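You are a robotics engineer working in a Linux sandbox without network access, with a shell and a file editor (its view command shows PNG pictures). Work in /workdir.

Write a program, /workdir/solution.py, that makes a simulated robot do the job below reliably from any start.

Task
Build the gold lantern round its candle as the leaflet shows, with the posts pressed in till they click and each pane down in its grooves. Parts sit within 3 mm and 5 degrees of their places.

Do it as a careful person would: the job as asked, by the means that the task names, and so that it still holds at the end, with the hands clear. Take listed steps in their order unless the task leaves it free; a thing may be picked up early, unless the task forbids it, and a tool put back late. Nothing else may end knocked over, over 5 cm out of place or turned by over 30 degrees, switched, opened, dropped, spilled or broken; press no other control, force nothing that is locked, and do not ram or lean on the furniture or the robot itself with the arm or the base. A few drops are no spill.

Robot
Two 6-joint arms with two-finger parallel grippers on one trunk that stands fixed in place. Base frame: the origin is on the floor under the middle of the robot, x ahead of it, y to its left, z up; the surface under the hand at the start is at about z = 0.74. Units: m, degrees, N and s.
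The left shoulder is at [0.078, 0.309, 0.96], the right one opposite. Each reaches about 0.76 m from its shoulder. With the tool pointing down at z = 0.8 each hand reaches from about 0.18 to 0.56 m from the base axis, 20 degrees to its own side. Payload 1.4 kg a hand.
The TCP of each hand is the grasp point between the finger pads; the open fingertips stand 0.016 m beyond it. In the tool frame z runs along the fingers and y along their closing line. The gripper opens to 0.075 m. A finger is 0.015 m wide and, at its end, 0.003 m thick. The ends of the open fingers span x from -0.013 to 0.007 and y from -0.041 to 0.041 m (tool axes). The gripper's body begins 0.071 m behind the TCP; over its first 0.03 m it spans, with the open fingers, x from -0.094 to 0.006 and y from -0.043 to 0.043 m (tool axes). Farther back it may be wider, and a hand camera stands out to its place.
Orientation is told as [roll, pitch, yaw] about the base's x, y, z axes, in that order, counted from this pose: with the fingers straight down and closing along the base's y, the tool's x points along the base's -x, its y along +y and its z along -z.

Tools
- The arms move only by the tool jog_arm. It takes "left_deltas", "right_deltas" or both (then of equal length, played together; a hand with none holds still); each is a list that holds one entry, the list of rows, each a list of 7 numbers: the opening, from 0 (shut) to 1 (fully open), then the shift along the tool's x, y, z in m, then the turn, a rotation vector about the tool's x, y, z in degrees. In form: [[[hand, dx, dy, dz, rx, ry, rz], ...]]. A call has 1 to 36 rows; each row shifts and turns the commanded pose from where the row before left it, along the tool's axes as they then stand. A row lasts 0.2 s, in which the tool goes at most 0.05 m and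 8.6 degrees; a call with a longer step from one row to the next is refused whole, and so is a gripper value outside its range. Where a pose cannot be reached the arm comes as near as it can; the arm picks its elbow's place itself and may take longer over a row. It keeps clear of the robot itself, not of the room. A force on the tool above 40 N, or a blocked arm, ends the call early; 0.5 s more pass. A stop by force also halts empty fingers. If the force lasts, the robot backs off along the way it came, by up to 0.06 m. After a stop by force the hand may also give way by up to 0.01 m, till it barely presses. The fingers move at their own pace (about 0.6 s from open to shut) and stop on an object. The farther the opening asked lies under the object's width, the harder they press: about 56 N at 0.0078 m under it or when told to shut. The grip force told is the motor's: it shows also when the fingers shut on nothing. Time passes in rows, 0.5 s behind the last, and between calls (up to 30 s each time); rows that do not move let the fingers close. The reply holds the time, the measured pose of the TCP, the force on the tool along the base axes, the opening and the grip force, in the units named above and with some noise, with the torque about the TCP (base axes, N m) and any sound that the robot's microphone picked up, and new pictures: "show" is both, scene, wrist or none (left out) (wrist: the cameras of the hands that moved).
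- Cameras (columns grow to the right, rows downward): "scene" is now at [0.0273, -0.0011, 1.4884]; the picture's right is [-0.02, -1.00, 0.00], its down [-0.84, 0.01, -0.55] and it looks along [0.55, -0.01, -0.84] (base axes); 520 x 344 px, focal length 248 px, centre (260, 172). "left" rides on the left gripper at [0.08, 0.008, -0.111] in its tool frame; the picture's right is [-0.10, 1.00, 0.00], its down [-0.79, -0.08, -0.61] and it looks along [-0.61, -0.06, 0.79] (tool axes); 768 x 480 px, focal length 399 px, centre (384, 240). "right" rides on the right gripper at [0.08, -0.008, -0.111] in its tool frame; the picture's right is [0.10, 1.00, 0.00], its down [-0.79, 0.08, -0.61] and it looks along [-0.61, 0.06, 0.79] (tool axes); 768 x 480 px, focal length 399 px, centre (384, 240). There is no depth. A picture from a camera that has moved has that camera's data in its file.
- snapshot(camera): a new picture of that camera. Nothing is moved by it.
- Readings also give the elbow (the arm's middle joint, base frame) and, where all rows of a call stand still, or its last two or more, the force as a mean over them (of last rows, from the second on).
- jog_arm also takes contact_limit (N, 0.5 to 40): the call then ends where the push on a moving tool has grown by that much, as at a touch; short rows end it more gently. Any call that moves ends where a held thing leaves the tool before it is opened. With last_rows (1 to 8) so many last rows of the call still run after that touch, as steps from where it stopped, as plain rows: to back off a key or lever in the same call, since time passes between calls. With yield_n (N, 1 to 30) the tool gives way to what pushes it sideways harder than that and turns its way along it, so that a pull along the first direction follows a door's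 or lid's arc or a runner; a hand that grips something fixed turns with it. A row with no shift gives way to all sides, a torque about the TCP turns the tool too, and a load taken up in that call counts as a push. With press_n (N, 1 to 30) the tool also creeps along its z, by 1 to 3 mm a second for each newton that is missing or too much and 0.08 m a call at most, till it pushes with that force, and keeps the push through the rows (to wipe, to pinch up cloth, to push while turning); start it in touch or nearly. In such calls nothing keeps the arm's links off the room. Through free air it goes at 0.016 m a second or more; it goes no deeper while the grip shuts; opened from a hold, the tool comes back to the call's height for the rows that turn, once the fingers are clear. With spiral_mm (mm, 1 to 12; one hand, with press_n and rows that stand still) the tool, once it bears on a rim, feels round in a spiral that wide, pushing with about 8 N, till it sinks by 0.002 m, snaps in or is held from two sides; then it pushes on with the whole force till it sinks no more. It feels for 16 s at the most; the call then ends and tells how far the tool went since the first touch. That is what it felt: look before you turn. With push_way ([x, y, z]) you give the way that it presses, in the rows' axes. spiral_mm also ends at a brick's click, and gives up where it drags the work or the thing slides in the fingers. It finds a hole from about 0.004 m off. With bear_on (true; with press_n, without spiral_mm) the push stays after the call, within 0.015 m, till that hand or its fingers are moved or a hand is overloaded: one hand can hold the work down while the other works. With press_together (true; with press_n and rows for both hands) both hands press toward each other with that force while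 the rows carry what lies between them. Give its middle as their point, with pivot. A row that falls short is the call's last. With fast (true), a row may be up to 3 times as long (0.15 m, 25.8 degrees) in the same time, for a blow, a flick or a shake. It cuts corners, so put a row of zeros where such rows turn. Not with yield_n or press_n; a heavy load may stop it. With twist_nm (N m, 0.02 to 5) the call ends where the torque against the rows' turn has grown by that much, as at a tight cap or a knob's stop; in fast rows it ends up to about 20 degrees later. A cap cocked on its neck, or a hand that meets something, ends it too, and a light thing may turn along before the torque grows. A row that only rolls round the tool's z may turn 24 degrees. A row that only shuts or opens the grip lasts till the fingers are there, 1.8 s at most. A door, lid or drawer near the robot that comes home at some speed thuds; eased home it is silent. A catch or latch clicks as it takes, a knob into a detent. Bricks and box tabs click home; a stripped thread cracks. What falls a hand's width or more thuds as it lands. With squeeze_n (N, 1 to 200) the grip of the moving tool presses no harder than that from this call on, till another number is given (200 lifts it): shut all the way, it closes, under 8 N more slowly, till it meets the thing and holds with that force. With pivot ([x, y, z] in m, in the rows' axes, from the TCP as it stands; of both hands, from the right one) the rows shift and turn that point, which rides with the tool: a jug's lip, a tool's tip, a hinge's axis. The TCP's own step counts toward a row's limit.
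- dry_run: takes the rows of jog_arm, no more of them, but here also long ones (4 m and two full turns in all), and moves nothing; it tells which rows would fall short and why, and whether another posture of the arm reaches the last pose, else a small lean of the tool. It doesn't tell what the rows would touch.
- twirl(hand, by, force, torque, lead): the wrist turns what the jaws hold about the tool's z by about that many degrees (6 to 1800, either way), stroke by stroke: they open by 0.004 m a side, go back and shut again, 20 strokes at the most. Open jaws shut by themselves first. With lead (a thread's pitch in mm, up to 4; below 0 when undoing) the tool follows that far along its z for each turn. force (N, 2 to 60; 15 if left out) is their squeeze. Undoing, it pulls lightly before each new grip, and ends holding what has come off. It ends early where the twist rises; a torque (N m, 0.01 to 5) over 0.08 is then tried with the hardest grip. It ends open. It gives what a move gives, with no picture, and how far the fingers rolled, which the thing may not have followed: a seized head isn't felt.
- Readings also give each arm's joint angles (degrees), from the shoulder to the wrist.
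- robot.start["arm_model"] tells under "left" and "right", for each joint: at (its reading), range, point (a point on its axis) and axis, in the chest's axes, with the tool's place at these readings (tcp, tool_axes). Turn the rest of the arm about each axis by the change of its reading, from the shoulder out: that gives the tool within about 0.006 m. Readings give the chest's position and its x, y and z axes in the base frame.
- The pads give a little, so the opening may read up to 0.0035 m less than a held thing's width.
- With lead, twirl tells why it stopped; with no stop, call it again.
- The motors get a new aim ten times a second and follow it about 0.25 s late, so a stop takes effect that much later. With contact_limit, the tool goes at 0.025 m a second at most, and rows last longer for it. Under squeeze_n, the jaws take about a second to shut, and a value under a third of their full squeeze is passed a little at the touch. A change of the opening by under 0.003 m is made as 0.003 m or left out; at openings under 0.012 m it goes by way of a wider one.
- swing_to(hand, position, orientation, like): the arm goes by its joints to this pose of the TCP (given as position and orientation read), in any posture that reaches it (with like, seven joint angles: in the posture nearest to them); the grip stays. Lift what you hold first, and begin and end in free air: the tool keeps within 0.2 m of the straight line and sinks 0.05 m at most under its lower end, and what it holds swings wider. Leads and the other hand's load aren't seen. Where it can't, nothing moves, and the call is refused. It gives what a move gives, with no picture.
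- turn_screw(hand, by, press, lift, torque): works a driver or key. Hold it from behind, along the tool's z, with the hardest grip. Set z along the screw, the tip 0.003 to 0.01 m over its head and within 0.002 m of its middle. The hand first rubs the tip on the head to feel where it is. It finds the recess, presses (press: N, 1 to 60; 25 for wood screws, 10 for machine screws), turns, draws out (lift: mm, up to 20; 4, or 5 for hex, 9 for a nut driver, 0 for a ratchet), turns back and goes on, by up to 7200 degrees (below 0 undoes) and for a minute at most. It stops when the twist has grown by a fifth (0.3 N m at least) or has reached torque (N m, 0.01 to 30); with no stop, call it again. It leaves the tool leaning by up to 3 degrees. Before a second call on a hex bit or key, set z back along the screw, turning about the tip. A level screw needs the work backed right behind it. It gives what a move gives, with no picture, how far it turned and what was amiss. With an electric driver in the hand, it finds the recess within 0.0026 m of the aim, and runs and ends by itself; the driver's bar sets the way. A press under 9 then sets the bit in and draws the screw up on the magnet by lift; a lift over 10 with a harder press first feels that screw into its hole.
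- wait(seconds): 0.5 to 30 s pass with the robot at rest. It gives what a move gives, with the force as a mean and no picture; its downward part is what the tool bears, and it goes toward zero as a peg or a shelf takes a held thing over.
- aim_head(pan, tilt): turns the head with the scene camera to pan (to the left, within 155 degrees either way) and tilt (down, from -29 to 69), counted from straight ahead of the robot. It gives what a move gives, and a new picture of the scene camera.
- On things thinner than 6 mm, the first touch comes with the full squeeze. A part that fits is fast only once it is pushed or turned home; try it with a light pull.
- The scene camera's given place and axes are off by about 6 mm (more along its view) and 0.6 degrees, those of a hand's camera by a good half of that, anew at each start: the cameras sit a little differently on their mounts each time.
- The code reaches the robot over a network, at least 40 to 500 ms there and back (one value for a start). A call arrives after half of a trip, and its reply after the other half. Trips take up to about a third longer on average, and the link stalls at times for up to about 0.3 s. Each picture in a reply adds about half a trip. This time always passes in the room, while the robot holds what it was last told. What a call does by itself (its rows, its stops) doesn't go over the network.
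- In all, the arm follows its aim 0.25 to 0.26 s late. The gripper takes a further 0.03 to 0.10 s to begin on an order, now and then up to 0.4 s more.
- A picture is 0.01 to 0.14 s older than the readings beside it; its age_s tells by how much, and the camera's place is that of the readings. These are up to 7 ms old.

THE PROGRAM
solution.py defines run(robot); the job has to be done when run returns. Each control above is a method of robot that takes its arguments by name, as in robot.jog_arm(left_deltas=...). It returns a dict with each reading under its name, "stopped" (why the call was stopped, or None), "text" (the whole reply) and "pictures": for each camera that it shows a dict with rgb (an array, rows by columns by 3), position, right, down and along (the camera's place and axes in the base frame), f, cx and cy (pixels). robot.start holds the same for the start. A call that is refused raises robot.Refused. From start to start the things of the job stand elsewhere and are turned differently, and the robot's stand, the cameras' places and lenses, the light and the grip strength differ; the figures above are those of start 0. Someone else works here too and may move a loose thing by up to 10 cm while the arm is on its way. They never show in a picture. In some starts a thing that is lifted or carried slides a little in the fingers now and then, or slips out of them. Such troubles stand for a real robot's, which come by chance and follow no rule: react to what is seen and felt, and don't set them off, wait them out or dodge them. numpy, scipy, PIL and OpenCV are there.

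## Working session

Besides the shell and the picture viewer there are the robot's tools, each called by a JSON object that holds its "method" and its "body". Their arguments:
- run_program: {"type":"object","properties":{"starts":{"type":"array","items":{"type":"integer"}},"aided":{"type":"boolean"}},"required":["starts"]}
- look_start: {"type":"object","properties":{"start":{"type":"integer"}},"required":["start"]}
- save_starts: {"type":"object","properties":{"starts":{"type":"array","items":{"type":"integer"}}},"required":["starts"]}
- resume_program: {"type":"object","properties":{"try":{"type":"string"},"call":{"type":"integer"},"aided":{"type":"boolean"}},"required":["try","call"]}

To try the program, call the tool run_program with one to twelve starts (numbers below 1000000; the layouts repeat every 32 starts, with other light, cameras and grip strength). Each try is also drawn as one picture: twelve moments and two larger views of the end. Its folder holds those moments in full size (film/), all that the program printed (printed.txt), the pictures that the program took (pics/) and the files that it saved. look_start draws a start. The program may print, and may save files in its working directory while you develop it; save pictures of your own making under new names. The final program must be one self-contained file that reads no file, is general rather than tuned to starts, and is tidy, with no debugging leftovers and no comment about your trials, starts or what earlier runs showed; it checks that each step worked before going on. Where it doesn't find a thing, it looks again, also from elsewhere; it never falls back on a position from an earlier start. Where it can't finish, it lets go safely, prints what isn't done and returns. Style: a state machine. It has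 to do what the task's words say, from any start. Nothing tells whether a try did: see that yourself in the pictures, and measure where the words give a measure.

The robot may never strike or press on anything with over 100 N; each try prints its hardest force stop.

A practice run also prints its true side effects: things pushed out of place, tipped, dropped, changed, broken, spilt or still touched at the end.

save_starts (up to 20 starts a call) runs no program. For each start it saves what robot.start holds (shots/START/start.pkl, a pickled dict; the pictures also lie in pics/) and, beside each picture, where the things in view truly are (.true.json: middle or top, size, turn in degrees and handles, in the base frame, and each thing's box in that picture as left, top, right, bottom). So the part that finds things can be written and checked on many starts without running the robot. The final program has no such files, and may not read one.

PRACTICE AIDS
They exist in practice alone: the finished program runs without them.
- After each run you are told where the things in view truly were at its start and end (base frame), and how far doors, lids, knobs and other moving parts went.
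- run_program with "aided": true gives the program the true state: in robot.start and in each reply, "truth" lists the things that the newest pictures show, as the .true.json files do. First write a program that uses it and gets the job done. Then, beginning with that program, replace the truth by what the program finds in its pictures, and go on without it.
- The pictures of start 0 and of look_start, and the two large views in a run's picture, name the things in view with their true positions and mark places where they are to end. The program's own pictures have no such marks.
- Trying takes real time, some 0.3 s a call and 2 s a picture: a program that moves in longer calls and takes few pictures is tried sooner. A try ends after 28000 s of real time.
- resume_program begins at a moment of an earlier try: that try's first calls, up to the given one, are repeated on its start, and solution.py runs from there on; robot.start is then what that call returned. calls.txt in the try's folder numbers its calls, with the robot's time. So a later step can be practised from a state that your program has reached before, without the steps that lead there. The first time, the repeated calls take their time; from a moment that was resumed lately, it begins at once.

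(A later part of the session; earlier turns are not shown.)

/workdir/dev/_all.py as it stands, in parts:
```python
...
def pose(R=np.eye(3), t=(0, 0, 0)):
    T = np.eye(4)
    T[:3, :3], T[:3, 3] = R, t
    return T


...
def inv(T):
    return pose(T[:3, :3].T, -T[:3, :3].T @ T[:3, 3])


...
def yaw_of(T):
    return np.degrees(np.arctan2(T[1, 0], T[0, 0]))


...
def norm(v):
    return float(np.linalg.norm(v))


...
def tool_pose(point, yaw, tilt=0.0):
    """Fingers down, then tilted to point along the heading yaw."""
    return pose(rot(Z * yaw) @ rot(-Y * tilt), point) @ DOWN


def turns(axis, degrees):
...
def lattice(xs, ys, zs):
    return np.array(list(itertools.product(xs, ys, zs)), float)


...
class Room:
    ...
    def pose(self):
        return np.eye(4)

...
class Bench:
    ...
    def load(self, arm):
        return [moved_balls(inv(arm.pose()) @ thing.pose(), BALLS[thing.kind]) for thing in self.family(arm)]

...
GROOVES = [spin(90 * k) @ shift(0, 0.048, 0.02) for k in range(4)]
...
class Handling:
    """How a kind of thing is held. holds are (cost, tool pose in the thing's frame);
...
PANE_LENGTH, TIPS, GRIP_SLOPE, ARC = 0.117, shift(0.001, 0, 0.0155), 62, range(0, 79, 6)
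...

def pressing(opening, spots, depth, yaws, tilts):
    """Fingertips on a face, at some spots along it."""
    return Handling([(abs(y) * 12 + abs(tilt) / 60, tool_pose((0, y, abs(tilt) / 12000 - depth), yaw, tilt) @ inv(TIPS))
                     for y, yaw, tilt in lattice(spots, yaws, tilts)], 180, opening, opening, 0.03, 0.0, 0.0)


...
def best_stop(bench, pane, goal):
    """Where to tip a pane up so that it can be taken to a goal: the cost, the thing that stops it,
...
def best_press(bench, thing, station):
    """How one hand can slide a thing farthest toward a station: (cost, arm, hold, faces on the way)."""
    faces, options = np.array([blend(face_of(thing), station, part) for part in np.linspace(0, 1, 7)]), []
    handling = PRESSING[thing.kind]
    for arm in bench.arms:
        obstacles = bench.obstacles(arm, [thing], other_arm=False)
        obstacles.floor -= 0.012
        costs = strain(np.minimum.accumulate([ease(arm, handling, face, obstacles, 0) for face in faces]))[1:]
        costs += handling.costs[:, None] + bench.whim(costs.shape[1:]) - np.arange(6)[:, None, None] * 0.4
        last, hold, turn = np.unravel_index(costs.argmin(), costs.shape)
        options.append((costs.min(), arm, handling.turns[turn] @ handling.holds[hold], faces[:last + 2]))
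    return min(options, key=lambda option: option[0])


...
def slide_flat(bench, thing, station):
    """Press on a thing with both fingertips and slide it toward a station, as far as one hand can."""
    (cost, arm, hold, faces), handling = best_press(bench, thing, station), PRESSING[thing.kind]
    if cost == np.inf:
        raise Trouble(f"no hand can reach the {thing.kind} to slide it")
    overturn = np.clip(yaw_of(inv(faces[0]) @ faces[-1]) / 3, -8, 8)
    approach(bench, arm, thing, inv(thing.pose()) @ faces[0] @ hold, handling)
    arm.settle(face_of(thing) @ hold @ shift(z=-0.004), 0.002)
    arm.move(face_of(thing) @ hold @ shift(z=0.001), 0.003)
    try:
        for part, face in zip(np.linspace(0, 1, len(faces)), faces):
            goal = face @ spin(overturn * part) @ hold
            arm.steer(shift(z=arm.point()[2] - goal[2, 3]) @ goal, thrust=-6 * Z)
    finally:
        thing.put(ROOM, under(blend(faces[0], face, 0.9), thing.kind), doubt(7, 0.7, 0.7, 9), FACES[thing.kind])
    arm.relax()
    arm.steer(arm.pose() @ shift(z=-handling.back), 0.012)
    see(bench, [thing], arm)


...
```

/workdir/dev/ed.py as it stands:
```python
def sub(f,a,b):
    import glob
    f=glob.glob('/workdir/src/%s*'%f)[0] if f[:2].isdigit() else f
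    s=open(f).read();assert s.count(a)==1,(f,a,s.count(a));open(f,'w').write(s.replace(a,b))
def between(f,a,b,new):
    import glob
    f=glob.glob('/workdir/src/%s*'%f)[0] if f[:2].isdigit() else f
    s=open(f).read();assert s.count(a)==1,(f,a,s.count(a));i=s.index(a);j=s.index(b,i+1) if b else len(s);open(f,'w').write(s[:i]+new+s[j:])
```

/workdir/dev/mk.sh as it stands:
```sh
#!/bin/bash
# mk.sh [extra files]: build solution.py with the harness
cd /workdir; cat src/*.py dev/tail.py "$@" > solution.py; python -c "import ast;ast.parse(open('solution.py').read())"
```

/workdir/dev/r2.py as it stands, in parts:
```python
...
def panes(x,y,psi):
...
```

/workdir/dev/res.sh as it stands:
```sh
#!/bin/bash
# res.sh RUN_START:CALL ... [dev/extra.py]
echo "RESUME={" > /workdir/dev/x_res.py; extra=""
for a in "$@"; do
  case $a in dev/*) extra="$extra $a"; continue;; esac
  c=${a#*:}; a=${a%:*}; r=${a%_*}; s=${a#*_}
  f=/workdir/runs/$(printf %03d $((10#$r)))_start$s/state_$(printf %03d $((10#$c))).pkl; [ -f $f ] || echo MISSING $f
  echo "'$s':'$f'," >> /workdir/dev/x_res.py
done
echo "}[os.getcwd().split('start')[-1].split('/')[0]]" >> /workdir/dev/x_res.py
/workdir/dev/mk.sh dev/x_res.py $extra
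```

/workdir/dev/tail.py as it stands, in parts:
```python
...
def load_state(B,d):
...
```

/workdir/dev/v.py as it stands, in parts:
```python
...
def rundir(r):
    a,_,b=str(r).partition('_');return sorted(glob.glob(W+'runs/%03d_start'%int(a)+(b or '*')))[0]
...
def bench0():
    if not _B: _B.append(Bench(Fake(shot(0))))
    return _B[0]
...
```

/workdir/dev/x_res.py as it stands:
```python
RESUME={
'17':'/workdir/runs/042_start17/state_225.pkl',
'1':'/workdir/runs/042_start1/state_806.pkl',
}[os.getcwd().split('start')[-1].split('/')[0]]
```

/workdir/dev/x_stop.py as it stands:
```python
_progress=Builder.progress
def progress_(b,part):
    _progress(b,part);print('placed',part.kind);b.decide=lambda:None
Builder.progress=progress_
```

View /workdir/view/a.png

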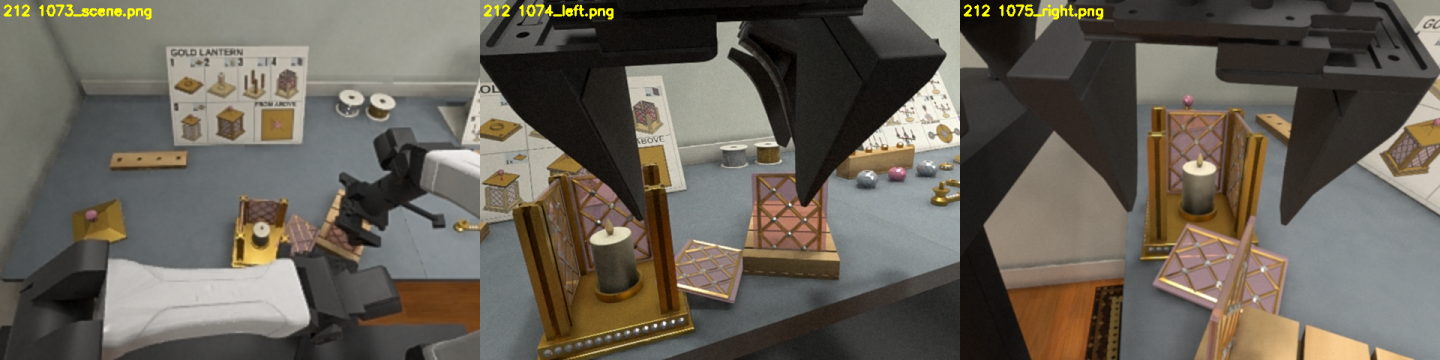

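```bash
cd /workdir/dev; cat > e.py <<'E'
from ed import *
between('57','def pressing','STOPS =','''def pressing(opening, spots, yaws, tilts, cost=0.0):
    """Fingertips on a face, at some spots (mm) of it."""
    return Handling([(cost + norm(spot[:2]) * 12 + abs(tilt) / 60,
                      tool_pose(spot + Z * abs(tilt) / 12000, yaw, tilt) @ inv(TIPS))
                     for spot in lattice(*spots) / 1000 for yaw in yaws for tilt in tilts],
                    180, opening, opening, 0.03, 0.0, 0.0)


ALL_YAWS, ALL_TILTS = range(0, 180, 20), (-30, -15, 0, 25, 45)
PRESSING = {"pane": [pressing(0.06, ([0], (-25, 0, 25), [0]), ALL_YAWS, (0, 25, 45)),
                     pressing(0.006, ((-24, 0, 24), (-40, 0, 40), [0]), ALL_YAWS, ALL_TILTS, 2.0)],
            "post": [pressing(0.006, ([0], (-40, 0, 40), [0]), ALL_YAWS, ALL_TILTS)],
            "candle": [pressing(0.028, ([0], (-12, 0, 12), [-6]), (75, 90, 105), (-30, -15, 0, 20, 40, 55))]}
''')
sub('57','''(cost, arm, hold, faces on the way)."""''','''(cost, arm, handling, hold, faces on the way)."""''')
sub('57','''    handling = PRESSING[thing.kind]
    for arm in bench.arms:
''','''    for arm, handling in itertools.product(bench.arms, PRESSING[thing.kind]):
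''')
sub('57','''options.append((costs.min(), arm, handling.turns[turn]''','''options.append((costs.min(), arm, handling, handling.turns[turn]''')
sub('57','''    (cost, arm, hold, faces), handling = best_press(bench, thing, station), PRESSING[thing.kind]
''','''    cost, arm, handling, hold, faces = best_press(bench, thing, station)
''')
E
python e.py; cat > q.py <<'E'
from v import *
d=rundir('49_1');B=bench0();st,pl,name=pickle.load(open(d+'/state_212.pkl','rb'));load_state(B,st)
th=B.panes[2];t=time.time();o=best_stop(B,th,B.base.pose()@GROOVES[2]);print(o[0],o[5][:3,3],yaw_of(o[5]),time.time()-t)
o=best_press(B,th,o[5]);print(o[0],o[1].side,o[2].opening,o[3],o[4][:,:3,3],time.time()-t)
E
python q.py; cd ..; dev/res.sh 49_1:212 dev/x_stop.py
```

```text
8.181159758649017 [0.58 0.07 0.74] -23.7531427867442 1.2945539951324463
2.883978038282695 right 0.006 [[-0.5   0.87  0.    0.  ]
 [ 0.87  0.5   0.   -0.04]
 [ 0.    0.   -1.    0.02]
 [ 0.    0.    0.    1.  ]] [[ 0.38 -0.16  0.76]
 [ 0.41 -0.12  0.75]] 3.1665995121002197
```

```bash
cd /workdir; ls; ls runs | tail -20; wc -l src/*.py; tail -30 solution.py
```

```text
dev
old
pics
runs
shots
solution.py
src
start0
view
036_start61
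037_start15
038_start20
039_start22
040_start20
041_start22
042_start1
042_start13
042_start17
042_start26
042_start3
042_start8
043_start17
044_start17
045_start8
046_start26
047_start3
048_start1
049_start1
050_start17
    12 src/00_head.py
    90 src/10_geometry.py
    91 src/12_kinematics.py
    78 src/20_shapes_core.py
    21 src/22_gripper.py
    69 src/24_parts.py
   107 src/26_bulk.py
   106 src/28_belief.py
   217 src/30_vision.py
   119 src/32_search.py
   172 src/40_arm.py
    86 src/44_route.py
   198 src/48_bench.py
   246 src/52_plan.py
   285 src/56_skills.py
   172 src/57_flat.py
   171 src/58_hunt.py
   276 src/60_machine.py
  2516 total
def unplain(b,d): return swap(d,lambda v:nodes_of(b.bench)[int(v[1:])] if isinstance(v,str) and v[:1]=='#' else v)
def wrap_state(name):
    f=getattr(Builder,name)
    def g(b):
        log('%4d'%b.robot.n,'t STATE',name)
        pickle.dump((dump_state(b.bench),plain(b),name),open('state_%03d.pkl'%b.robot.n,'wb'))
        try: return f(b)
        except Exception as e:
            log('%4d'%b.robot.n,'t TROUBLE',repr(e));print(b.robot.n,name,end=' ');raise
    setattr(Builder,name,g)
for n_ in [n for n,f in Builder.__dict__.items() if callable(f) and n not in('__init__','run','decide') and f.__code__.co_argcount==1 and n.split('_')[0] in('survey','site','set','inspect','recover','draw','return','give','raise','right','find','regrip','mend')]: wrap_state(n_)
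def run(robot):
    robot=Tap(robot);t0=time.time()
    if RESUME:
        st=robot.start;robot.start=pickle.load(open('/workdir/shots/0/start.pkl','rb'));b=Builder(robot);robot.start=st
        d,pl,name=pickle.load(open(RESUME,'rb'));load_state(b.bench,d);b.__dict__.update(unplain(b,pl));b.run(getattr(b,name))
    else:
        b=Builder(robot);b.run(b.survey)
    print('calls',robot.n,'pics',len(robot.pics),'real s',round(time.time()-t0),'cpu',round(time.process_time()))
_best_stop=best_stop
def best_stop(B,p,goal):
    t=time.process_time();o=_best_stop(B,p,goal);F=face_of(p)
    log('     STOP','%.2f'%o[0],*(() if o[1] is None else (o[1].kind,o[2][:2,3]*1000,o[2][:2,1],o[3].side,o[4][:3,2],'station',o[5][:2,3]*1000,round(yaw_of(o[5])),'off',offset(inv(o[2]@BEFORE_STOP)@F))),'from',F[:3,3]*1000,round(yaw_of(F)),'%.1fs'%(time.process_time()-t));return o
RESUME={
'1':'/workdir/runs/049_start1/state_212.pkl',
}[os.getcwd().split('start')[-1].split('/')[0]]
_progress=Builder.progress
def progress_(b,part):
    _progress(b,part);print('placed',part.kind);b.decide=lambda:None
Builder.progress=progress_
```

{"method": "resume_program", "body": {"try": "049_start1", "call": 212, "aided": true}}

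```text
start 1: the program ran to its end; ended at 541 s after 165 calls; force stops 0; side effects: none; picture: runs/051_start1/film.png
truly, at the start (base frame, m): lantern base middle [0.438, 0.1, 0.754], turned 64.0 degrees; lantern candle middle [0.606, 0.085, 0.78], turned 72.0 degrees; lantern roof middle [0.429, 0.366, 0.776], turned -68.0 degrees; trellis pane middle [0.366, -0.253, 0.804], turned -123.0 degrees; trellis pane middle [0.408, -0.28, 0.804], turned -123.0 degrees; trellis pane middle [0.45, -0.307, 0.804], turned -123.0 degrees; trellis pane middle [0.492, -0.335, 0.804], turned -123.0 degrees; lantern post middle [0.649, 0.358, 0.813], turned -87.0 degrees; lantern post middle [0.652, 0.298, 0.813], turned -87.0 degrees; lantern post middle [0.655, 0.238, 0.813], turned -87.0 degrees; lantern post middle [0.658, 0.178, 0.813], turned -87.0 degrees; slotted block middle [0.429, -0.294, 0.753], turned -123.0 degrees; large crystal ball middle [0.56, -0.575, 0.757], turned -90.0 degrees; cross arm middle [0.425, -0.725, 0.761], turned -90.0 degrees
truly, at the end (base frame, m): lantern base middle [0.37, -0.059, 0.754], turned 93.0 degrees; lantern candle middle [0.37, -0.058, 0.8], turned 61.0 degrees; lantern roof middle [0.429, 0.366, 0.776], turned -68.0 degrees; trellis pane middle [0.367, -0.253, 0.804], turned -123.0 degrees; trellis pane middle [0.407, -0.279, 0.804], turned -123.0 degrees; trellis pane middle [0.431, -0.291, 0.815], turned -123.0 degrees; trellis pane middle [0.493, -0.334, 0.804], turned -123.0 degrees; lantern post middle [0.644, 0.109, 0.749], turned -85.0 degrees; lantern post middle [0.652, 0.298, 0.813], turned -87.0 degrees; lantern post middle [0.655, 0.238, 0.813], turned -87.0 degrees; lantern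 post middle [0.658, 0.178, 0.813], turned -87.0 degrees; slotted block middle [0.43, -0.293, 0.753], turned -123.0 degrees; large crystal ball middle [0.56, -0.575, 0.757], turned -90.0 degrees; cross arm middle [0.425, -0.725, 0.761], turned -90.0 degrees
9 survey Trouble: the left arm has no free way
60 set_pane Trouble: the base is not seen where it should be
82 set_pane Trouble: the base is not seen where it should be
103 set_pane Trouble: the base is not seen where it should be
Trouble: the pane does not go down into its place
Not done: pane (2), roof (1)
calls 165 pics 59 real s 234 cpu 47
```

```bash
cd /workdir; cat src/00_head.py src/10_geometry.py src/12_kinematics.py src/20_shapes_core.py src/22_gripper.py src/24_parts.py src/26_bulk.py
```

```text
import contextlib
import itertools

import cv2
import numpy as np
from scipy.sparse.csgraph import dijkstra
from scipy.spatial import ConvexHull
from scipy.spatial.distance import cdist
from scipy.spatial.transform import Rotation

TABLE = 0.74

# --------------------------------------------------------------------------
# Rigid geometry. Poses are 4 x 4 matrices in metres; angles are in degrees.
# --------------------------------------------------------------------------
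X, Y, Z = np.eye(3)


def rot(vector):
    """Rotation matrix of a rotation vector in degrees."""
    return cv2.Rodrigues(np.radians(np.asarray(vector, float)))[0]


def rotvec(R):
    return Rotation.from_matrix(R).as_rotvec(degrees=True)


def pose(R=np.eye(3), t=(0, 0, 0)):
    T = np.eye(4)
    T[:3, :3], T[:3, 3] = R, t
    return T


def shift(x=0.0, y=0.0, z=0.0):
    return pose(t=(x, y, z))


def spin(degrees):
    return pose(rot(Z * degrees))


def inv(T):
    return pose(T[:3, :3].T, -T[:3, :3].T @ T[:3, 3])


def carry(T, points):
    return np.asarray(points, float) @ T[:3, :3].T + T[:3, 3]


def nudge(x):
    """Small pose from three shifts in mm and three turns in degrees."""
    return pose(rot(x[3:6]), np.asarray(x[:3], float) / 1000)


def offset(T):
    """The inverse of nudge."""
    return np.r_[T[:3, 3] * 1000, rotvec(T[:3, :3])]


def about(point, T):
    """The motion T, done with its origin at a point."""
    return pose(t=point) @ T @ pose(t=-np.asarray(point))


def standing(x, y, yaw, z):
    return pose(rot(Z * yaw), (x, y, z))


def yaw_of(T):
    return np.degrees(np.arctan2(T[1, 0], T[0, 0]))


def lean_of(T):
    return np.degrees(np.arccos(np.clip(T[2, 2], -1, 1)))


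def bearing(v):
    return np.degrees(np.arctan2(v[1], v[0]))


def heading(degrees):
    return rot(Z * degrees)[:, 0]


def wrap(degrees, period=360.0):
    return (degrees + period / 2) % period - period / 2


def norm(v):
    return float(np.linalg.norm(v))


def unit(v):
    return np.asarray(v, float) / norm(v)


def blend(A, B, part):
    """The pose that lies a part of the straight way from A to B."""
    turn = rotvec(A[:3, :3].T @ B[:3, :3])
    return pose(A[:3, :3] @ rot(turn * part), A[:3, 3] + (B[:3, 3] - A[:3, 3]) * part)


# --------------------------------------------------------------------------
# The arms' kinematics, for many postures at once
# --------------------------------------------------------------------------
SIDES = {"left": 1, "right": -1}
DOWN = pose(np.diag([-1.0, 1, -1]))
JOINT_LOW = np.array([-148, -88, 20, -88, 2, -118.0])
JOINT_HIGH = np.array([173, 118, 175, 88, 178, 118.0])
JOINT_AXES = (2, 1, 1, 1, 0, 2)
UPPER_ARM, FOREARM, ELBOW_OFFSET, WRIST_LINK = 0.264, 0.245, 0.06, 0.074
HAND_TO_TCP = shift(-0.044, 0, -0.1663) @ DOWN


def arm_foot(side):
    return np.array([0.06, 0.3 * SIDES[side], 0.96])


def tool_pose(point, yaw, tilt=0.0):
    """Fingers down, then tilted to point along the heading yaw."""
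    return pose(rot(Z * yaw) @ rot(-Y * tilt), point) @ DOWN


def turns(axis, degrees):
    T = np.tile(np.eye(4), (len(degrees), 1, 1))
    a, b = (axis + 1) % 3, (axis + 2) % 3
    T[:, a, a] = T[:, b, b] = np.cos(np.radians(degrees))
    T[:, b, a] = np.sin(np.radians(degrees))
    T[:, a, b] = -T[:, b, a]
    return T


def joint_signs(side):
    s = SIDES[side]
    return np.array([-s, 1, 1, 1, s, s])


def arm_frames(side, q):
    """The frames of the six joints and of the tool, for each row of q."""
    angles = (np.atleast_2d(q) - [0, 0, 0, 180, 90, 0]) * joint_signs(side)
    links = (pose(t=arm_foot(side)), shift(0.02), shift(z=UPPER_ARM), shift(-ELBOW_OFFSET, 0, FOREARM),
             shift(z=-WRIST_LINK), np.eye(4))
    frames = [np.eye(4)]
    for link, axis, angle in zip(links, JOINT_AXES, angles.T):
        frames.append(frames[-1] @ link @ turns(axis, angle))
    return np.stack(frames[1:] + [frames[-1] @ HAND_TO_TCP], 1)


def joint_angles(side, tools):
    """Joint angles for tool poses; out of reach, those of the stretched arm."""
    s, hands = SIDES[side], np.reshape(tools, (-1, 4, 4)) @ inv(HAND_TO_TCP)
    w = hands[:, :3, 3] - arm_foot(side)
    swing = np.degrees(np.arctan2(w[:, 1], w[:, 0]))
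    hands = turns(2, -swing) @ hands
    pitch = np.arctan2(hands[:, 0, 2], hands[:, 2, 2])
    sideways = -np.degrees(np.arcsin(np.clip(hands[:, 1, 2], -1, 1)))
    out = np.hypot(w[:, 0], w[:, 1]) - 0.02 + WRIST_LINK * np.sin(pitch)
    up = w[:, 2] + WRIST_LINK * np.cos(pitch)
    lower = np.hypot(FOREARM, ELBOW_OFFSET)
    bend = np.arccos(np.clip((out ** 2 + up ** 2 - UPPER_ARM ** 2 - lower ** 2) / (2 * UPPER_ARM * lower), -1, 1))
    shoulder = np.degrees(np.arctan2(out, up) - np.arctan2(lower * np.sin(bend), UPPER_ARM + lower * np.cos(bend)))
    elbow = np.degrees(bend + np.arctan2(ELBOW_OFFSET, FOREARM))
    hands = turns(0, -sideways) @ turns(1, -np.degrees(pitch)) @ hands
    roll = np.degrees(np.arctan2(hands[:, 1, 0], hands[:, 0, 0]))
    wrist = wrap(np.degrees(pitch) - shoulder - elbow + 180)
    return np.stack([-s * swing, shoulder, elbow, wrist, 90 + s * sideways, s * roll], 1)


def joint_room(q):
    """Degrees left to the nearest joint limit."""
    return np.minimum(q - JOINT_LOW, JOINT_HIGH - q).min(-1)


def outreach(frames):
    """How far the wrist is in front of the first joint's axis. Near that axis the posture is ambiguous."""
    return ((frames[:, 5, :3, 3] - frames[:, 0, :3, 3]) * frames[:, 0, :3, 0]).sum(1)


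def joint_torques(side, frames, points, force):
    """What a force at a point asks of each joint, in N m."""
    axes = np.stack([frames[:, joint, :3, axis] for joint, axis in enumerate(JOINT_AXES)], 1)
    return (axes * np.cross(points[:, None] - frames[:, :6, :3, 3], force)).sum(2) * joint_signs(side)


def weight_torques(side, q):
    """Roughly what the arm's own weight asks of each joint."""
    frames = arm_frames(side, q)
    places = frames[:, :, :3, 3]
    masses = ((1, 1.0, (places[:, 1] + places[:, 2]) / 2), (2, 1.0, (places[:, 2] + places[:, 3]) / 2),
              (3, 0.45, places[:, 4]), (5, 0.9, places[:, 5] - 0.056 * frames[:, 5, :3, 2]))
    return sum(joint_torques(side, frames, at, -9.8 * mass * Z) * (np.arange(6) <= link) for link, mass, at in masses)


# --------------------------------------------------------------------------
# Shapes: convex solids that hide things, and edges that show in pictures
# --------------------------------------------------------------------------
def hull(points):
    """A convex solid, as the planes round some points given in mm."""
    planes = ConvexHull(np.asarray(points, float) / 1000).equations
    return planes[np.unique(planes.round(4), axis=0, return_index=True)[1]]


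def corners(half_x, half_y, z, x=0.0, y=0.0):
    return [(x + a * half_x, y + b * half_y, z) for a, b in ((-1, -1), (1, -1), (1, 1), (-1, 1))]


def block(half_x, half_y, low, high, x=0.0, y=0.0):
    return hull(corners(half_x, half_y, low, x, y) + corners(half_x, half_y, high, x, y))


def round_points(radius, z, count):
    angles = np.linspace(0, 2 * np.pi, count, endpoint=False)
    return np.stack([radius * np.cos(angles), radius * np.sin(angles), np.full(count, float(z))], 1)


def cylinder(radius, low, high):
    return hull(np.vstack([round_points(radius, z, 16) for z in (low, high)]))


def line(a, b, step=4.0, trim=1.5):
    """Edge samples (point, direction) between two points given in mm."""
    a, b = np.asarray(a, float), np.asarray(b, float)
    length, way = norm(b - a), unit(b - a)
    trim = min(trim, length / 4)
    places = np.linspace(trim, length - trim, max(2, int(round(length / step))))
    return np.hstack([(a + way * places[:, None]) / 1000, np.tile(way, (len(places), 1))])


def outline(points, step=4.0):
    return np.vstack([line(a, b, step) for a, b in zip(points, list(points[1:]) + [points[0]])])


def box_edges(half_x, half_y, low, high, step):
    bottom, top = corners(half_x, half_y, low), corners(half_x, half_y, high)
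    return [outline(bottom, step), outline(top, step)] + [line(a, b, step) for a, b in zip(bottom, top)]


def circle(radius, z, count):
    points = round_points(radius, z, count)
    return np.hstack([points / 1000, np.cross(Z, points) / radius])


def turned(edges, degrees):
    R = rot(Z * degrees)
    return np.hstack([edges[:, :3] @ R.T, edges[:, 3:] @ R.T])


def fourfold(edges):
    return np.vstack([turned(edges, 90 * k) for k in range(4)])


def flanks(radius, low, high, eye, step=3.0):
    """The two lines along which the eye sees an upright cylinder end."""
    spread = np.degrees(np.arccos(min(1.0, radius / 1000 / norm(eye[:2]))))
    feet = [heading(bearing(eye) + side * spread) * radius for side in (-1, 1)]
    return np.vstack([line(foot + Z * low, foot + Z * high, step) for foot in feet])


class Shape:
    """extra(eye) gives the edges that depend on the viewpoint. A warm shape
    is redder than whatever is usually behind it. Of a faint one, only the
    outline is sure to show."""

    def __init__(self, solids, edges=(), extra=None, warm=False, faint=False):
        self.solids, self.extra, self.warm, self.faint = list(solids), extra, warm, faint
        self.edges = np.vstack(list(edges)) if len(edges) else np.zeros((0, 6))

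    def edges_from(self, eye):
        return self.edges if self.extra is None else np.vstack([self.edges, self.extra(eye)])


def gripper_shape(side, opening):
    """A gripper in its tool frame. The left one mirrors the right one."""
    half, mirror = opening * 500, 1 if side == "right" else -1
    solids, edges = [block(50, 45, -101, -69, x=-44), block(4, 30, -70, -61, 1, -mirror * (half - 5))], []
    for sign in (-1, 1):
        def at(x, y, z):
            return x, sign * (y + half), z
        root = [at(6.8, 7.6, -12), at(6.8, 0.5, -12), at(-28, 0.6, -12), at(-28, 7.6, -12)]
        solids.append(hull(root + [at(x, y, 15.5) for x in (6.8, -4.6) for y in (0, 2.7)]))
        solids.append(hull(root + [at(x, y, z) for x in (6.8, -62) for y in (3, 25) for z in (-51, -68)]))
        edges += [line(at(6.8, 2.65, 15.2), at(6.8, 7.6, -12), 2.8),
                  line(at(6.8, 7.6, -12), at(6.8, 22.7, -48), 3),
                  line(at(-4.6, 0, 15.2), at(-18.2, 0.1, 0), 2.4),
                  line(at(-18.2, 0.1, 0), at(-40.2, 1.6, -25), 3.5),
                  line(at(6.8, 0.5, 15.2), at(6.8, 2.2, 15.2), 0.5, 0.2),
                  line(at(6.8, 0, 15.2), at(-4.6, 0, 15.2), 3.3)]
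    if opening > 0.05:
        edges.append(line((4.3, mirror * (28 - half), -61.3), (4.3, mirror * (14 - half), -61.3), 1.5))
    return Shape(solids), Shape([], edges)



def base_shape():
    side = [line((-63, 63, 19.8), (63, 63, 19.8), 4.5), line((-67.6, 67.6, 1.3), (67.6, 67.6, 1.3), 6),
            line((63, 63, 6), (63, 63, 19.8)), outline(corners(6.35, 6.35, 20, 48, 48), 3)]
    rings = [circle(24.85, 29, 36), circle(22.3, 29, 36), circle(24.9, 20, 36)]
    solids = [block(67.6, 67.6, 1, 5), block(63, 63, 5, 19.8), cylinder(24.85, 20, 29)]
    return Shape(solids, [fourfold(np.vstack(side))] + rings, warm=True)


def post_shape():
    """Its origin is at the shoulder, where the tenon begins."""
    low, high, top = (corners(r, r, z, 5.75, 5.75) for r, z in ((3.25, 0), (3.25, 116), (2, 120)))
    ribs = [hull(np.array(low + high + top) @ rot(Z * 90 * k)) for k in range(4)]
    side = [line(low[k], high[k], 8, 3) for k in (1, 2, 3)]
    side += [line(a, b, 9, 1) for a, b in ((top[1], top[2]), (top[2], top[3]), (low[1], low[2]), (low[2], low[3]),
                                          (high[2], top[2]), ((-2.5, 5, 120), (2.5, 5, 120)))]
    side += [line((6, 6, -1), (6, 6, -10), 2.5), line((-4.2, 4.2, -13), (4.2, 4.2, -13), 2.5)]
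    tenon = hull(corners(6, 6, 0) + corners(6, 6, -10) + corners(4.2, 4.2, -13))
    return Shape(ribs + [block(5, 5, 0, 120), tenon], [fourfold(np.vstack(side))], warm=True)


def pane_shape():
    """Its origin is at the middle of its lower edge, which runs along x."""
    def node(i, j):
        return 35.3 * i, 0, 3.2 + 37 * j
    wires = [line(node(i, 0), node(i, 3), 7, 4) for i in (-1, 1)]
    wires += [line(node(-1, j), node(1, j), 7, 4) for j in (0, 3)]
    wires += [line(node(i + 0.5, j + 0.5), node(i + a, j + b), 20, 7)
              for i in (-1, 0) for j in range(3) for a in (0, 1) for b in (0, 1)]
    wires = np.vstack(wires)

    def wire_flanks(eye):
        way = np.cross(wires[:, 3:], eye - wires[:, :3])
        way = np.hstack([way / np.linalg.norm(way, axis=1)[:, None] * 0.00115, 0 * way])
        near = wires + [0, np.sign(eye[1]) * 0.0021, 0, 0, 0, 0]
        facing = abs(unit(eye - [0, 0, 0.06])[1]) > 0.2
        return np.vstack([near + way, near - way]) if facing else np.zeros((0, 6))
    return Shape([block(42.4, 2, 0, 117)], box_edges(42.4, 2, 0, 117, 4.5), wire_flanks)


def roof_shape():
    levels = [(63.1, 0), (63.6, 10.6), (30, 24), (10.9, 40)]
    side = [line((-a, a, z), (a, a, z), 5) for a, z in levels]
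    side += [line((a, a, z), (b, b, w)) for (a, z), (b, w) in zip(levels, levels[1:])]
    rings = [corners(a, a, z) for a, z in levels]
    ball = np.vstack([round_points(13.6 * np.cos(k), 58.7 + 13.6 * np.sin(k), 8) for k in (-1.2, -0.4, 0.4, 1.2)])

    def ball_outline(eye):
        centre = Z * 0.0587
        way = unit(eye - centre)
        across = unit(np.cross(way, Z))
        R, ring = np.stack([across, np.cross(way, across), way]), circle(14.1, 0, 20)
        return np.hstack([ring[:, :3] @ R + centre, ring[:, 3:] @ R])
    solids = [hull(rings[0] + rings[1] + rings[2]), hull(rings[2] + rings[3]), hull(ball)]
    return Shape(solids, [fourfold(np.vstack(side))], ball_outline, warm=True, faint=True)


def candle_shape():
    return Shape([cylinder(20, 0, 61.5), cylinder(3.5, 61.5, 80)], [circle(20, 0, 36), circle(20, 61.5, 36)],
                 lambda eye: np.vstack([flanks(20, 0, 61.5, eye), flanks(3, 63, 77, eye, 1.5)]))


def block_shape(half_x, half_y, height):
    return Shape([block(half_x, half_y, 0, height)], box_edges(half_x, half_y, 0, height, 6), warm=True)


SHAPES = {"base": base_shape(), "post": post_shape(), "pane": pane_shape(), "roof": roof_shape(),
          "candle": candle_shape(), "post block": block_shape(115, 28, 19.7),
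          "pane block": block_shape(55, 95, 25.7)}
# --------------------------------------------------------------------------
# Bulk, for keeping clear: boxes for what stands, balls for what moves
# --------------------------------------------------------------------------
def lattice(xs, ys, zs):
    return np.array(list(itertools.product(xs, ys, zs)), float)


def border(half_x, half_y, z, step):
    points = corners(half_x, half_y, z)
    return np.vstack([line(a, b, step, 0)[:-1, :3] for a, b in zip(points, points[1:] + points[:1])]) * 1000


def balls(*groups):
    """Rows of centre and radius in m, from groups of (points, radius) in mm."""
    return np.vstack([np.c_[np.reshape(points, (-1, 3)), np.full(np.size(points) // 3, r)] for points, r in groups]) / 1000


# Half length, half width, bottom, top and corner radius, in mm.
BOXES = {"base": [(68, 68, 0, 5, 0), (65, 65, 5, 20, 0), (25, 25, 20, 29, 25)],
         "candle": [(20, 20, 0, 62, 20), (4, 4, 62, 80, 4)],
         "post": [(9, 9, -13, 120, 0)],
         "pane": [(42.5, 2, 0, 117, 0)],
         "roof": [(63.5, 63.5, 0, 12, 0), (48, 48, 12, 22, 0), (28, 28, 22, 31, 0), (16, 16, 31, 41, 0),
                  (13, 13, 41, 72, 13)],
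         "post block": [(115, 28, 0, 20, 0)],
         "pane block": [(55, 95, 0, 26, 0)],
         "leaflet": [(218, 31, 0, 302, 0)],
         "heap": [(105, 105, 0, 215, 30)],
         "wall": [(2000, 500, 0, 2000, 0)],
         "platform": [(160, 440, 0, 45, 0), (35, 40, 45, 700, 30)]}
BALLS = {"base": balls((border(58, 58, 10, 17), 10)),
         "candle": balls((lattice([0], [0], (20, 45, 60)), 20), (round_points(16, 4, 8), 4)),
         "post": balls((lattice([0], [0], range(8, 115, 15)), 12), ((0, 0, -6), 7)),
         "pane": balls((border(40, 56, 0, 12)[:, [0, 2, 1]] + [0, 0, 58.5], 2.5),
                       (lattice((-20, 0, 20), [0], (20, 45, 70)), 2.5)),
         "roof": balls((border(57, 57, 6, 15), 6), (lattice((-30, 0, 30), (-30, 0, 30), [12]), 12),
                       (lattice([0], [0], (30, 58.7)), 13.6)),
         "post block": balls((border(105, 18, 10, 18), 10)),
         "pane block": balls((border(42, 82, 13, 20), 13))}
PLATFORM, NEAREST_WALL, WALL_FACE = shift(z=0.85), 0.41, shift(y=0.5)
PLATFORM_SHAPE = Shape([block(150, 440, -100, 12)])
HAND_BALLS = balls((lattice((-79, -56, -33, -9), (-30, 0, 30), [-86]), 19), (lattice([-44], [0], (-120, -160)), 36),
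                   ((84, 0, -122), 30), ((45, 0, -128), 20), ((12, 0, -122), 20))
FINGER_BALLS = balls(([(5.2, 1.4, 14), (-3.4, 1.4, 14)], 1.6), (lattice((4.5, -3, -11), [2.2], [5]), 2.4),
                     (lattice((3.8, -7, -18), [3], [-4]), 3.2), (lattice((3, -10, -24), [4], [-13]), 4.2),
                     (lattice((0, -16, -33), [7], [-25]), 7), (lattice((-3, -22, -42), [11], [-40]), 10),
                     (lattice((-6, -28, -50), [14], [-56]), 13))
LIMB_BALLS = {1: balls((lattice([0], [0], (70, 135, 200)), 42)),
              2: balls(((0, 0, 0), 55), (lattice([-60], [0], (45, 95, 145, 195, 245)), 38)),
              3: balls(((0, 0, -65), 42), ((66, 0, -74), 38))}
LIMB_SHAPES = {1: Shape([block(40, 40, 0, 290)]), 2: Shape([block(36, 36, -10, 275, x=-55)]),
               3: Shape([block(40, 36, -105, 30), block(30, 30, -104, -44, x=66)]),
               6: Shape([block(34, 34, -195, -101, x=-44), block(50, 24, -145, -113, x=58)])}


def moved_balls(T, rows):
    """Balls carried by one pose or by many."""
    centres = rows[:, :3] @ np.swapaxes(T[..., :3, :3], -1, -2) + T[..., None, :3, 3]
    return np.concatenate([centres, np.broadcast_to(rows[:, 3:], centres.shape[:-1] + (1,))], -1)


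def arm_balls(frames, opening, load=()):
    """The balls of an arm in many postures; load is given in the tool's frame."""
    finger = FINGER_BALLS + [0, opening / 2, 0, 0]
    hand = np.vstack([HAND_BALLS, finger, finger * [1, -1, 1, 1], *load])
    return np.concatenate([moved_balls(frames[:, link], rows) for link, rows in [*LIMB_BALLS.items(), (6, hand)]], 1)


def self_gaps(side, rows):
    """How far the hand, among an arm's balls, is from that arm's foot and upper arm."""
    hand = rows[..., sum(map(len, LIMB_BALLS.values())):, :]
    foot = np.broadcast_to(np.c_[arm_foot(side) - np.outer((0, 0.05), Z), (0.06, 0.06)], rows.shape[:-2] + (2, 4))
    near = np.concatenate([foot, rows[..., :len(LIMB_BALLS[1]), :]], -2)
    spans = np.linalg.norm(hand[..., :, None, :3] - near[..., None, :, :3], axis=-1)
    return (spans - hand[..., :, None, 3] - near[..., None, :, 3]).min((-1, -2)) - 0.008


def shunned(rows):
    """An arm's balls as the other arm has to treat them: fewer, and larger."""
    rows = rows.reshape(-1, 4)
    return rows[(rows[:, 3] > 0.0095) | (rows[:, 3] < 0.002)] + [0, 0, 0, 0.024]


class Obstacles:
    """The table, things given as (kind, pose), and balls. For the arm of a given side, its own body counts too."""

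    def __init__(self, things, other_balls=(), table=True, side=None):
        self.things, self.balls = things, other_balls
        self.floor, self.side = TABLE if table else 0.0, side

    def gaps(self, rows):
        """The least gap for each set of balls."""
        centres, radii = rows[..., :3], rows[..., 3]
        gaps = centres[..., 2] - self.floor
        for kind, T in self.things:
            local = (centres - T[:3, 3]) @ T[:3, :3] * 1000
            for half_x, half_y, low, high, radius in BOXES[kind]:
                x, y = np.abs(local[..., 0]) - half_x + radius, np.abs(local[..., 1]) - half_y + radius
                flat = np.hypot(np.maximum(x, 0), np.maximum(y, 0)) + np.minimum(np.maximum(x, y), 0) - radius
                up = np.abs(local[..., 2] - (low + high) / 2) - (high - low) / 2
                gap = np.hypot(np.maximum(flat, 0), np.maximum(up, 0)) + np.minimum(np.maximum(flat, up), 0)
                gaps = np.minimum(gaps, gap / 1000)
        for ball in self.balls:
            gaps = np.minimum(gaps, np.sqrt(((centres - ball[:3]) ** 2).sum(-1)) - ball[3])
        return np.minimum((gaps - radii).min(-1), self_gaps(self.side, rows) if self.side else 1.0)
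```

```bash
cd /workdir; head -5 runs/049_start1/calls.txt; wc -l runs/049_start1/calls.txt runs/048_start1/calls.txt runs/042_start1/calls.txt; tail -3 runs/049_start1/calls.txt; grep STATE runs/049_start1/log.txt | tail -20; cat runs/049_start1/printed.txt; cat dev/res.sh; cat dev/tail.py | head -60
```

```text
1 0.2 s dry_run
2 7.3 s jog_arm
3 7.4 s dry_run
4 9.3 s jog_arm
5 10.4 s aim_head
 1052 runs/049_start1/calls.txt
  889 runs/048_start1/calls.txt
  892 runs/042_start1/calls.txt
 2833 total
1050 1636.4 s snapshot
1051 1636.9 s snapshot
1052 1637.2 s snapshot
 151 t STATE find
 171 t STATE set_pane
 186 t STATE recover
 192 t STATE survey
 200 t STATE find
 212 t STATE site_base
 212 t STATE set_pane
 212 t STATE recover
 214 t STATE survey
 224 t STATE set_pane
 224 t STATE recover
 226 t STATE survey
 232 t STATE set_pane
 232 t STATE recover
 233 t STATE survey
 239 t STATE set_pane
 239 t STATE recover
 240 t STATE survey
 246 t STATE set_pane
 246 t STATE give_up
42 find Trouble: the pane is not found
94 find Trouble: the pane is not found
140 set_pane Trouble: the pane is not seen where it should be
186 set_pane Trouble: the pane is not seen where it should be
212 set_pane Trouble: no hand can reach the pane to slide it
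224 set_pane Trouble: no hand can reach the pane to slide it
232 set_pane Trouble: no hand can reach the pane to slide it
239 set_pane Trouble: no hand can reach the pane to slide it
246 set_pane Trouble: no hand can reach the pane to slide it
Not done: pane (2), roof (1)
calls 246 pics 131 real s 607 cpu 239
#!/bin/bash
# res.sh RUN_START:CALL ... [dev/extra.py]
echo "RESUME={" > /workdir/dev/x_res.py; extra=""
for a in "$@"; do
  case $a in dev/*) extra="$extra $a"; continue;; esac
  c=${a#*:}; a=${a%:*}; r=${a%_*}; s=${a#*_}
  f=/workdir/runs/$(printf %03d $((10#$r)))_start$s/state_$(printf %03d $((10#$c))).pkl; [ -f $f ] || echo MISSING $f
  echo "'$s':'$f'," >> /workdir/dev/x_res.py
done
echo "}[os.getcwd().split('start')[-1].split('/')[0]]" >> /workdir/dev/x_res.py
/workdir/dev/mk.sh dev/x_res.py $extra

# ======================= development harness =======================
import pickle,time,os,sys
np.set_printoptions(precision=2,suppress=True,linewidth=170)
LOGF=open('log.txt','w',buffering=1)
def log(*a): print(*a,file=LOGF)
class Tap:
    def __init__(s,r): s.r=r;s.start=r.start;s.Refused=r.Refused;s.n=0;s.truth=None;s.last=None
    def __getattr__(s,name):
        f=getattr(s.r,name)
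        def call(**k):
            rep=f(**k);s.n+=1;s.last=rep
            if 'truth' in rep: s.truth=rep['truth']
            if name in('snapshot','aim_head'): s.pics.append((len(s.pics),k.get('camera','scene')))
            elif name=='dry_run':
                if 'short' in rep['text']: log('%4d'%s.n,'t DRY',rep['text'][:200])
            elif name in('jog_arm','wait'):
                side='left' if 'left_deltas' in k else 'right';rows=np.array(k.get(side+'_deltas',[[[0]*7]])[0])
                extra=[x for x in rep['text'].split('\n') if not x.startswith(('left_','right_','chest','head','t:','right joints','left joints','The pict'))]
                log('%4d'%s.n,'t%.1f'%rep['t'],side[0],len(rows),'rows sum',np.round(rows[:,1:4].sum(0)*1000,1),'at',np.round(np.array(rep[side+'_position'])*1000,1),'F',rep[side+'_ft_force'],'op',rep[side+'_opening'],rep['stopped'] or '',extra or '',{a:b for a,b in k.items() if 'deltas' not in a} or '')
            return rep
        return call
    pics=[]
def nodes_of(B): return B.things+B.arms+[a.camera for a in B.arms]+[B.head]
RIMS={'r':BY_THE_RIM}
def dump_state(B):
    N=nodes_of(B)
    return dict(fixtures=B.fixtures,edge=B.edge,first=B.first_clue and {k:(v if k!='view' else (v.f,v.centre,v.size)) for k,v in vars(B.first_clue).items()},b=B.belief.save(),n=[(None if n.parent is ROOM else N.index(n.parent),n.local,n.pivot,getattr(n,'known',None)) for n in N],sig=[(t.sigma,t.misses) for t in B.things],troubles=B.troubles,
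      held=[([(tab,k) for tab in('HANDLING','FALLEN','RIMS') for k,h in globals()[tab].items() if h is a.handling],a.source and (None if a.source[0] is ROOM else N.index(a.source[0]),a.source[1])) for a in B.arms],
      arms=[{k:getattr(a,k) for k in('read','aim','lead','opening','asked_opening','told_mount','weight','lifted','posture','adrift')} for a in B.arms])
def load_state(B,d):
    N=nodes_of(B);B.belief.restore(d['b']);B.edge=d.get('edge',.19);B.first_clue=None;B.fixtures=d.get('fixtures') or dict(d.get('leaflet',[]),platform=PLATFORM,wall=shift(y=1.05))
    if d.get('first'):
        c=B.first_clue=Clue.__new__(Clue);vars(c).update(d['first']);v=c.view=View.__new__(View);v.f,v.centre,v.size=d['first']['view']
    for n,(p,l,pv,kn) in zip(N,d['n']):
        n.parent=ROOM if p is None else N[p];n.local=l;n.pivot=pv if pv.ndim==2 else pose(t=pv)
        if kn is not None: n.known=kn
    for a,v in zip(B.arms,d['arms']): a.__dict__.update(v)
    for t,v in zip(B.things,d.get('sig',())): t.sigma,t.misses=v
    B.troubles=d.get('troubles',0)
    for a,(h,so) in zip(B.arms,d.get('held',())): a.handling=globals()[h[0][0]][h[0][1]] if h else None;a.source=so and (ROOM if so[0] is None else N[so[0]],so[1])
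def label(B,t): return t.kind.replace(' block','B')+(str((B.posts+B.panes).index(t)%4) if t in B.posts+B.panes else '')
_judge=Bench.judge;_fit=Bench.fit
def fit_(B,views,things=None):
    B.last_fit=_fit(B,views,things);return B.last_fit
def judge_(B,views):
    t=time.process_time();before=dump_state(B);before['first']=None;old={th:th.pose() for th in B.placed()}
    seen,missing=_judge(B,views);f=B.last_fit;R=B.robot
    pics=R.pics[-len(views):]
    for th in old:
        d=offset(inv(old[th])@th.pose()) if th.parent is ROOM else offset(inv(th.relative(before['b'][0][th.slots]))@th.relative(B.belief.x[th.slots]))
        if th.kind=='candle': d[5]=0
        if norm(d[:3])>2.5 or norm(d[3:])>2.5: log('     SHIFT',label(B,th),'in hand' if th.parent in B.arms else '',d)
    pickle.dump(dict(before=before,after=dict(dump_state(B),first=None),pics=pics),open('look_%03d.pkl'%R.n,'wb'))
    log('%4d'%R.n,'LOOK',' '.join(c[0] for _,c in pics),' '.join('%s:%d/%.2f'%(label(B,th),f.count(th),f.share(th)) for th in f.met if f.count(th)),'MISSING' if missing else '',[label(B,m) for m in missing] or '','%.1fs'%(time.process_time()-t))
    return seen,missing
Bench.judge=judge_;Bench.fit=fit_
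_settle=Arm.settle
def settle_(a,goal,tol,part=np.eye(4)):
    n=a.robot.n;_settle(a,goal,tol,part)
```

{"method": "resume_program", "body": {"try": "049_start1", "call": 1018, "aided": true}}

```text
start 1: the program ran to its end; ended at 1728 s after 92 calls; force stops 0; side effects: none; picture: runs/052_start1/film.png
truly, at the start (base frame, m): lantern base middle [0.438, 0.1, 0.754], turned 64.0 degrees; lantern candle middle [0.606, 0.085, 0.78], turned 72.0 degrees; lantern roof middle [0.429, 0.366, 0.776], turned -68.0 degrees; trellis pane middle [0.366, -0.253, 0.804], turned -123.0 degrees; trellis pane middle [0.408, -0.28, 0.804], turned -123.0 degrees; trellis pane middle [0.45, -0.307, 0.804], turned -123.0 degrees; trellis pane middle [0.492, -0.335, 0.804], turned -123.0 degrees; lantern post middle [0.649, 0.358, 0.813], turned -87.0 degrees; lantern post middle [0.652, 0.298, 0.813], turned -87.0 degrees; lantern post middle [0.655, 0.238, 0.813], turned -87.0 degrees; lantern post middle [0.658, 0.178, 0.813], turned -87.0 degrees; slotted block middle [0.429, -0.294, 0.753], turned -123.0 degrees; large crystal ball middle [0.56, -0.575, 0.757], turned -90.0 degrees; cross arm middle [0.425, -0.725, 0.761], turned -90.0 degrees
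truly, at the end (base frame, m): lantern base middle [0.38, -0.063, 0.754], turned 86.0 degrees; lantern candle middle [0.379, -0.063, 0.8], turned 53.0 degrees; lantern roof middle [0.429, 0.366, 0.776], turned -68.0 degrees; trellis pane middle [0.363, -0.26, 0.804], turned -121.0 degrees; trellis pane middle [0.389, -0.163, 0.755], turned -122.0 degrees; trellis pane middle [0.383, -0.015, 0.818], turned 175.0 degrees; trellis pane middle [0.427, -0.067, 0.818], turned -94.0 degrees; lantern post middle [0.328, -0.107, 0.814], turned 176.0 degrees; lantern post middle [0.424, -0.115, 0.814], turned -94.0 degrees; lantern post middle [0.431, -0.019, 0.814], turned -94.0 degrees; lantern post middle [0.335, -0.012, 0.814], turned 177.0 degrees; slotted block middle [0.427, -0.299, 0.753], turned -120.0 degrees; large crystal ball middle [0.56, -0.575, 0.757], turned -90.0 degrees
25 set_pane Trouble: the pane is not seen where it should be
40 set_pane Trouble: the pane is not seen where it should be
75 set_pane Trouble: the pane is not seen where it should be
90 set_pane Trouble: the pane is not seen where it should be
Not done: pane (2), roof (1)
calls 92 pics 42 real s 111 cpu 31
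```

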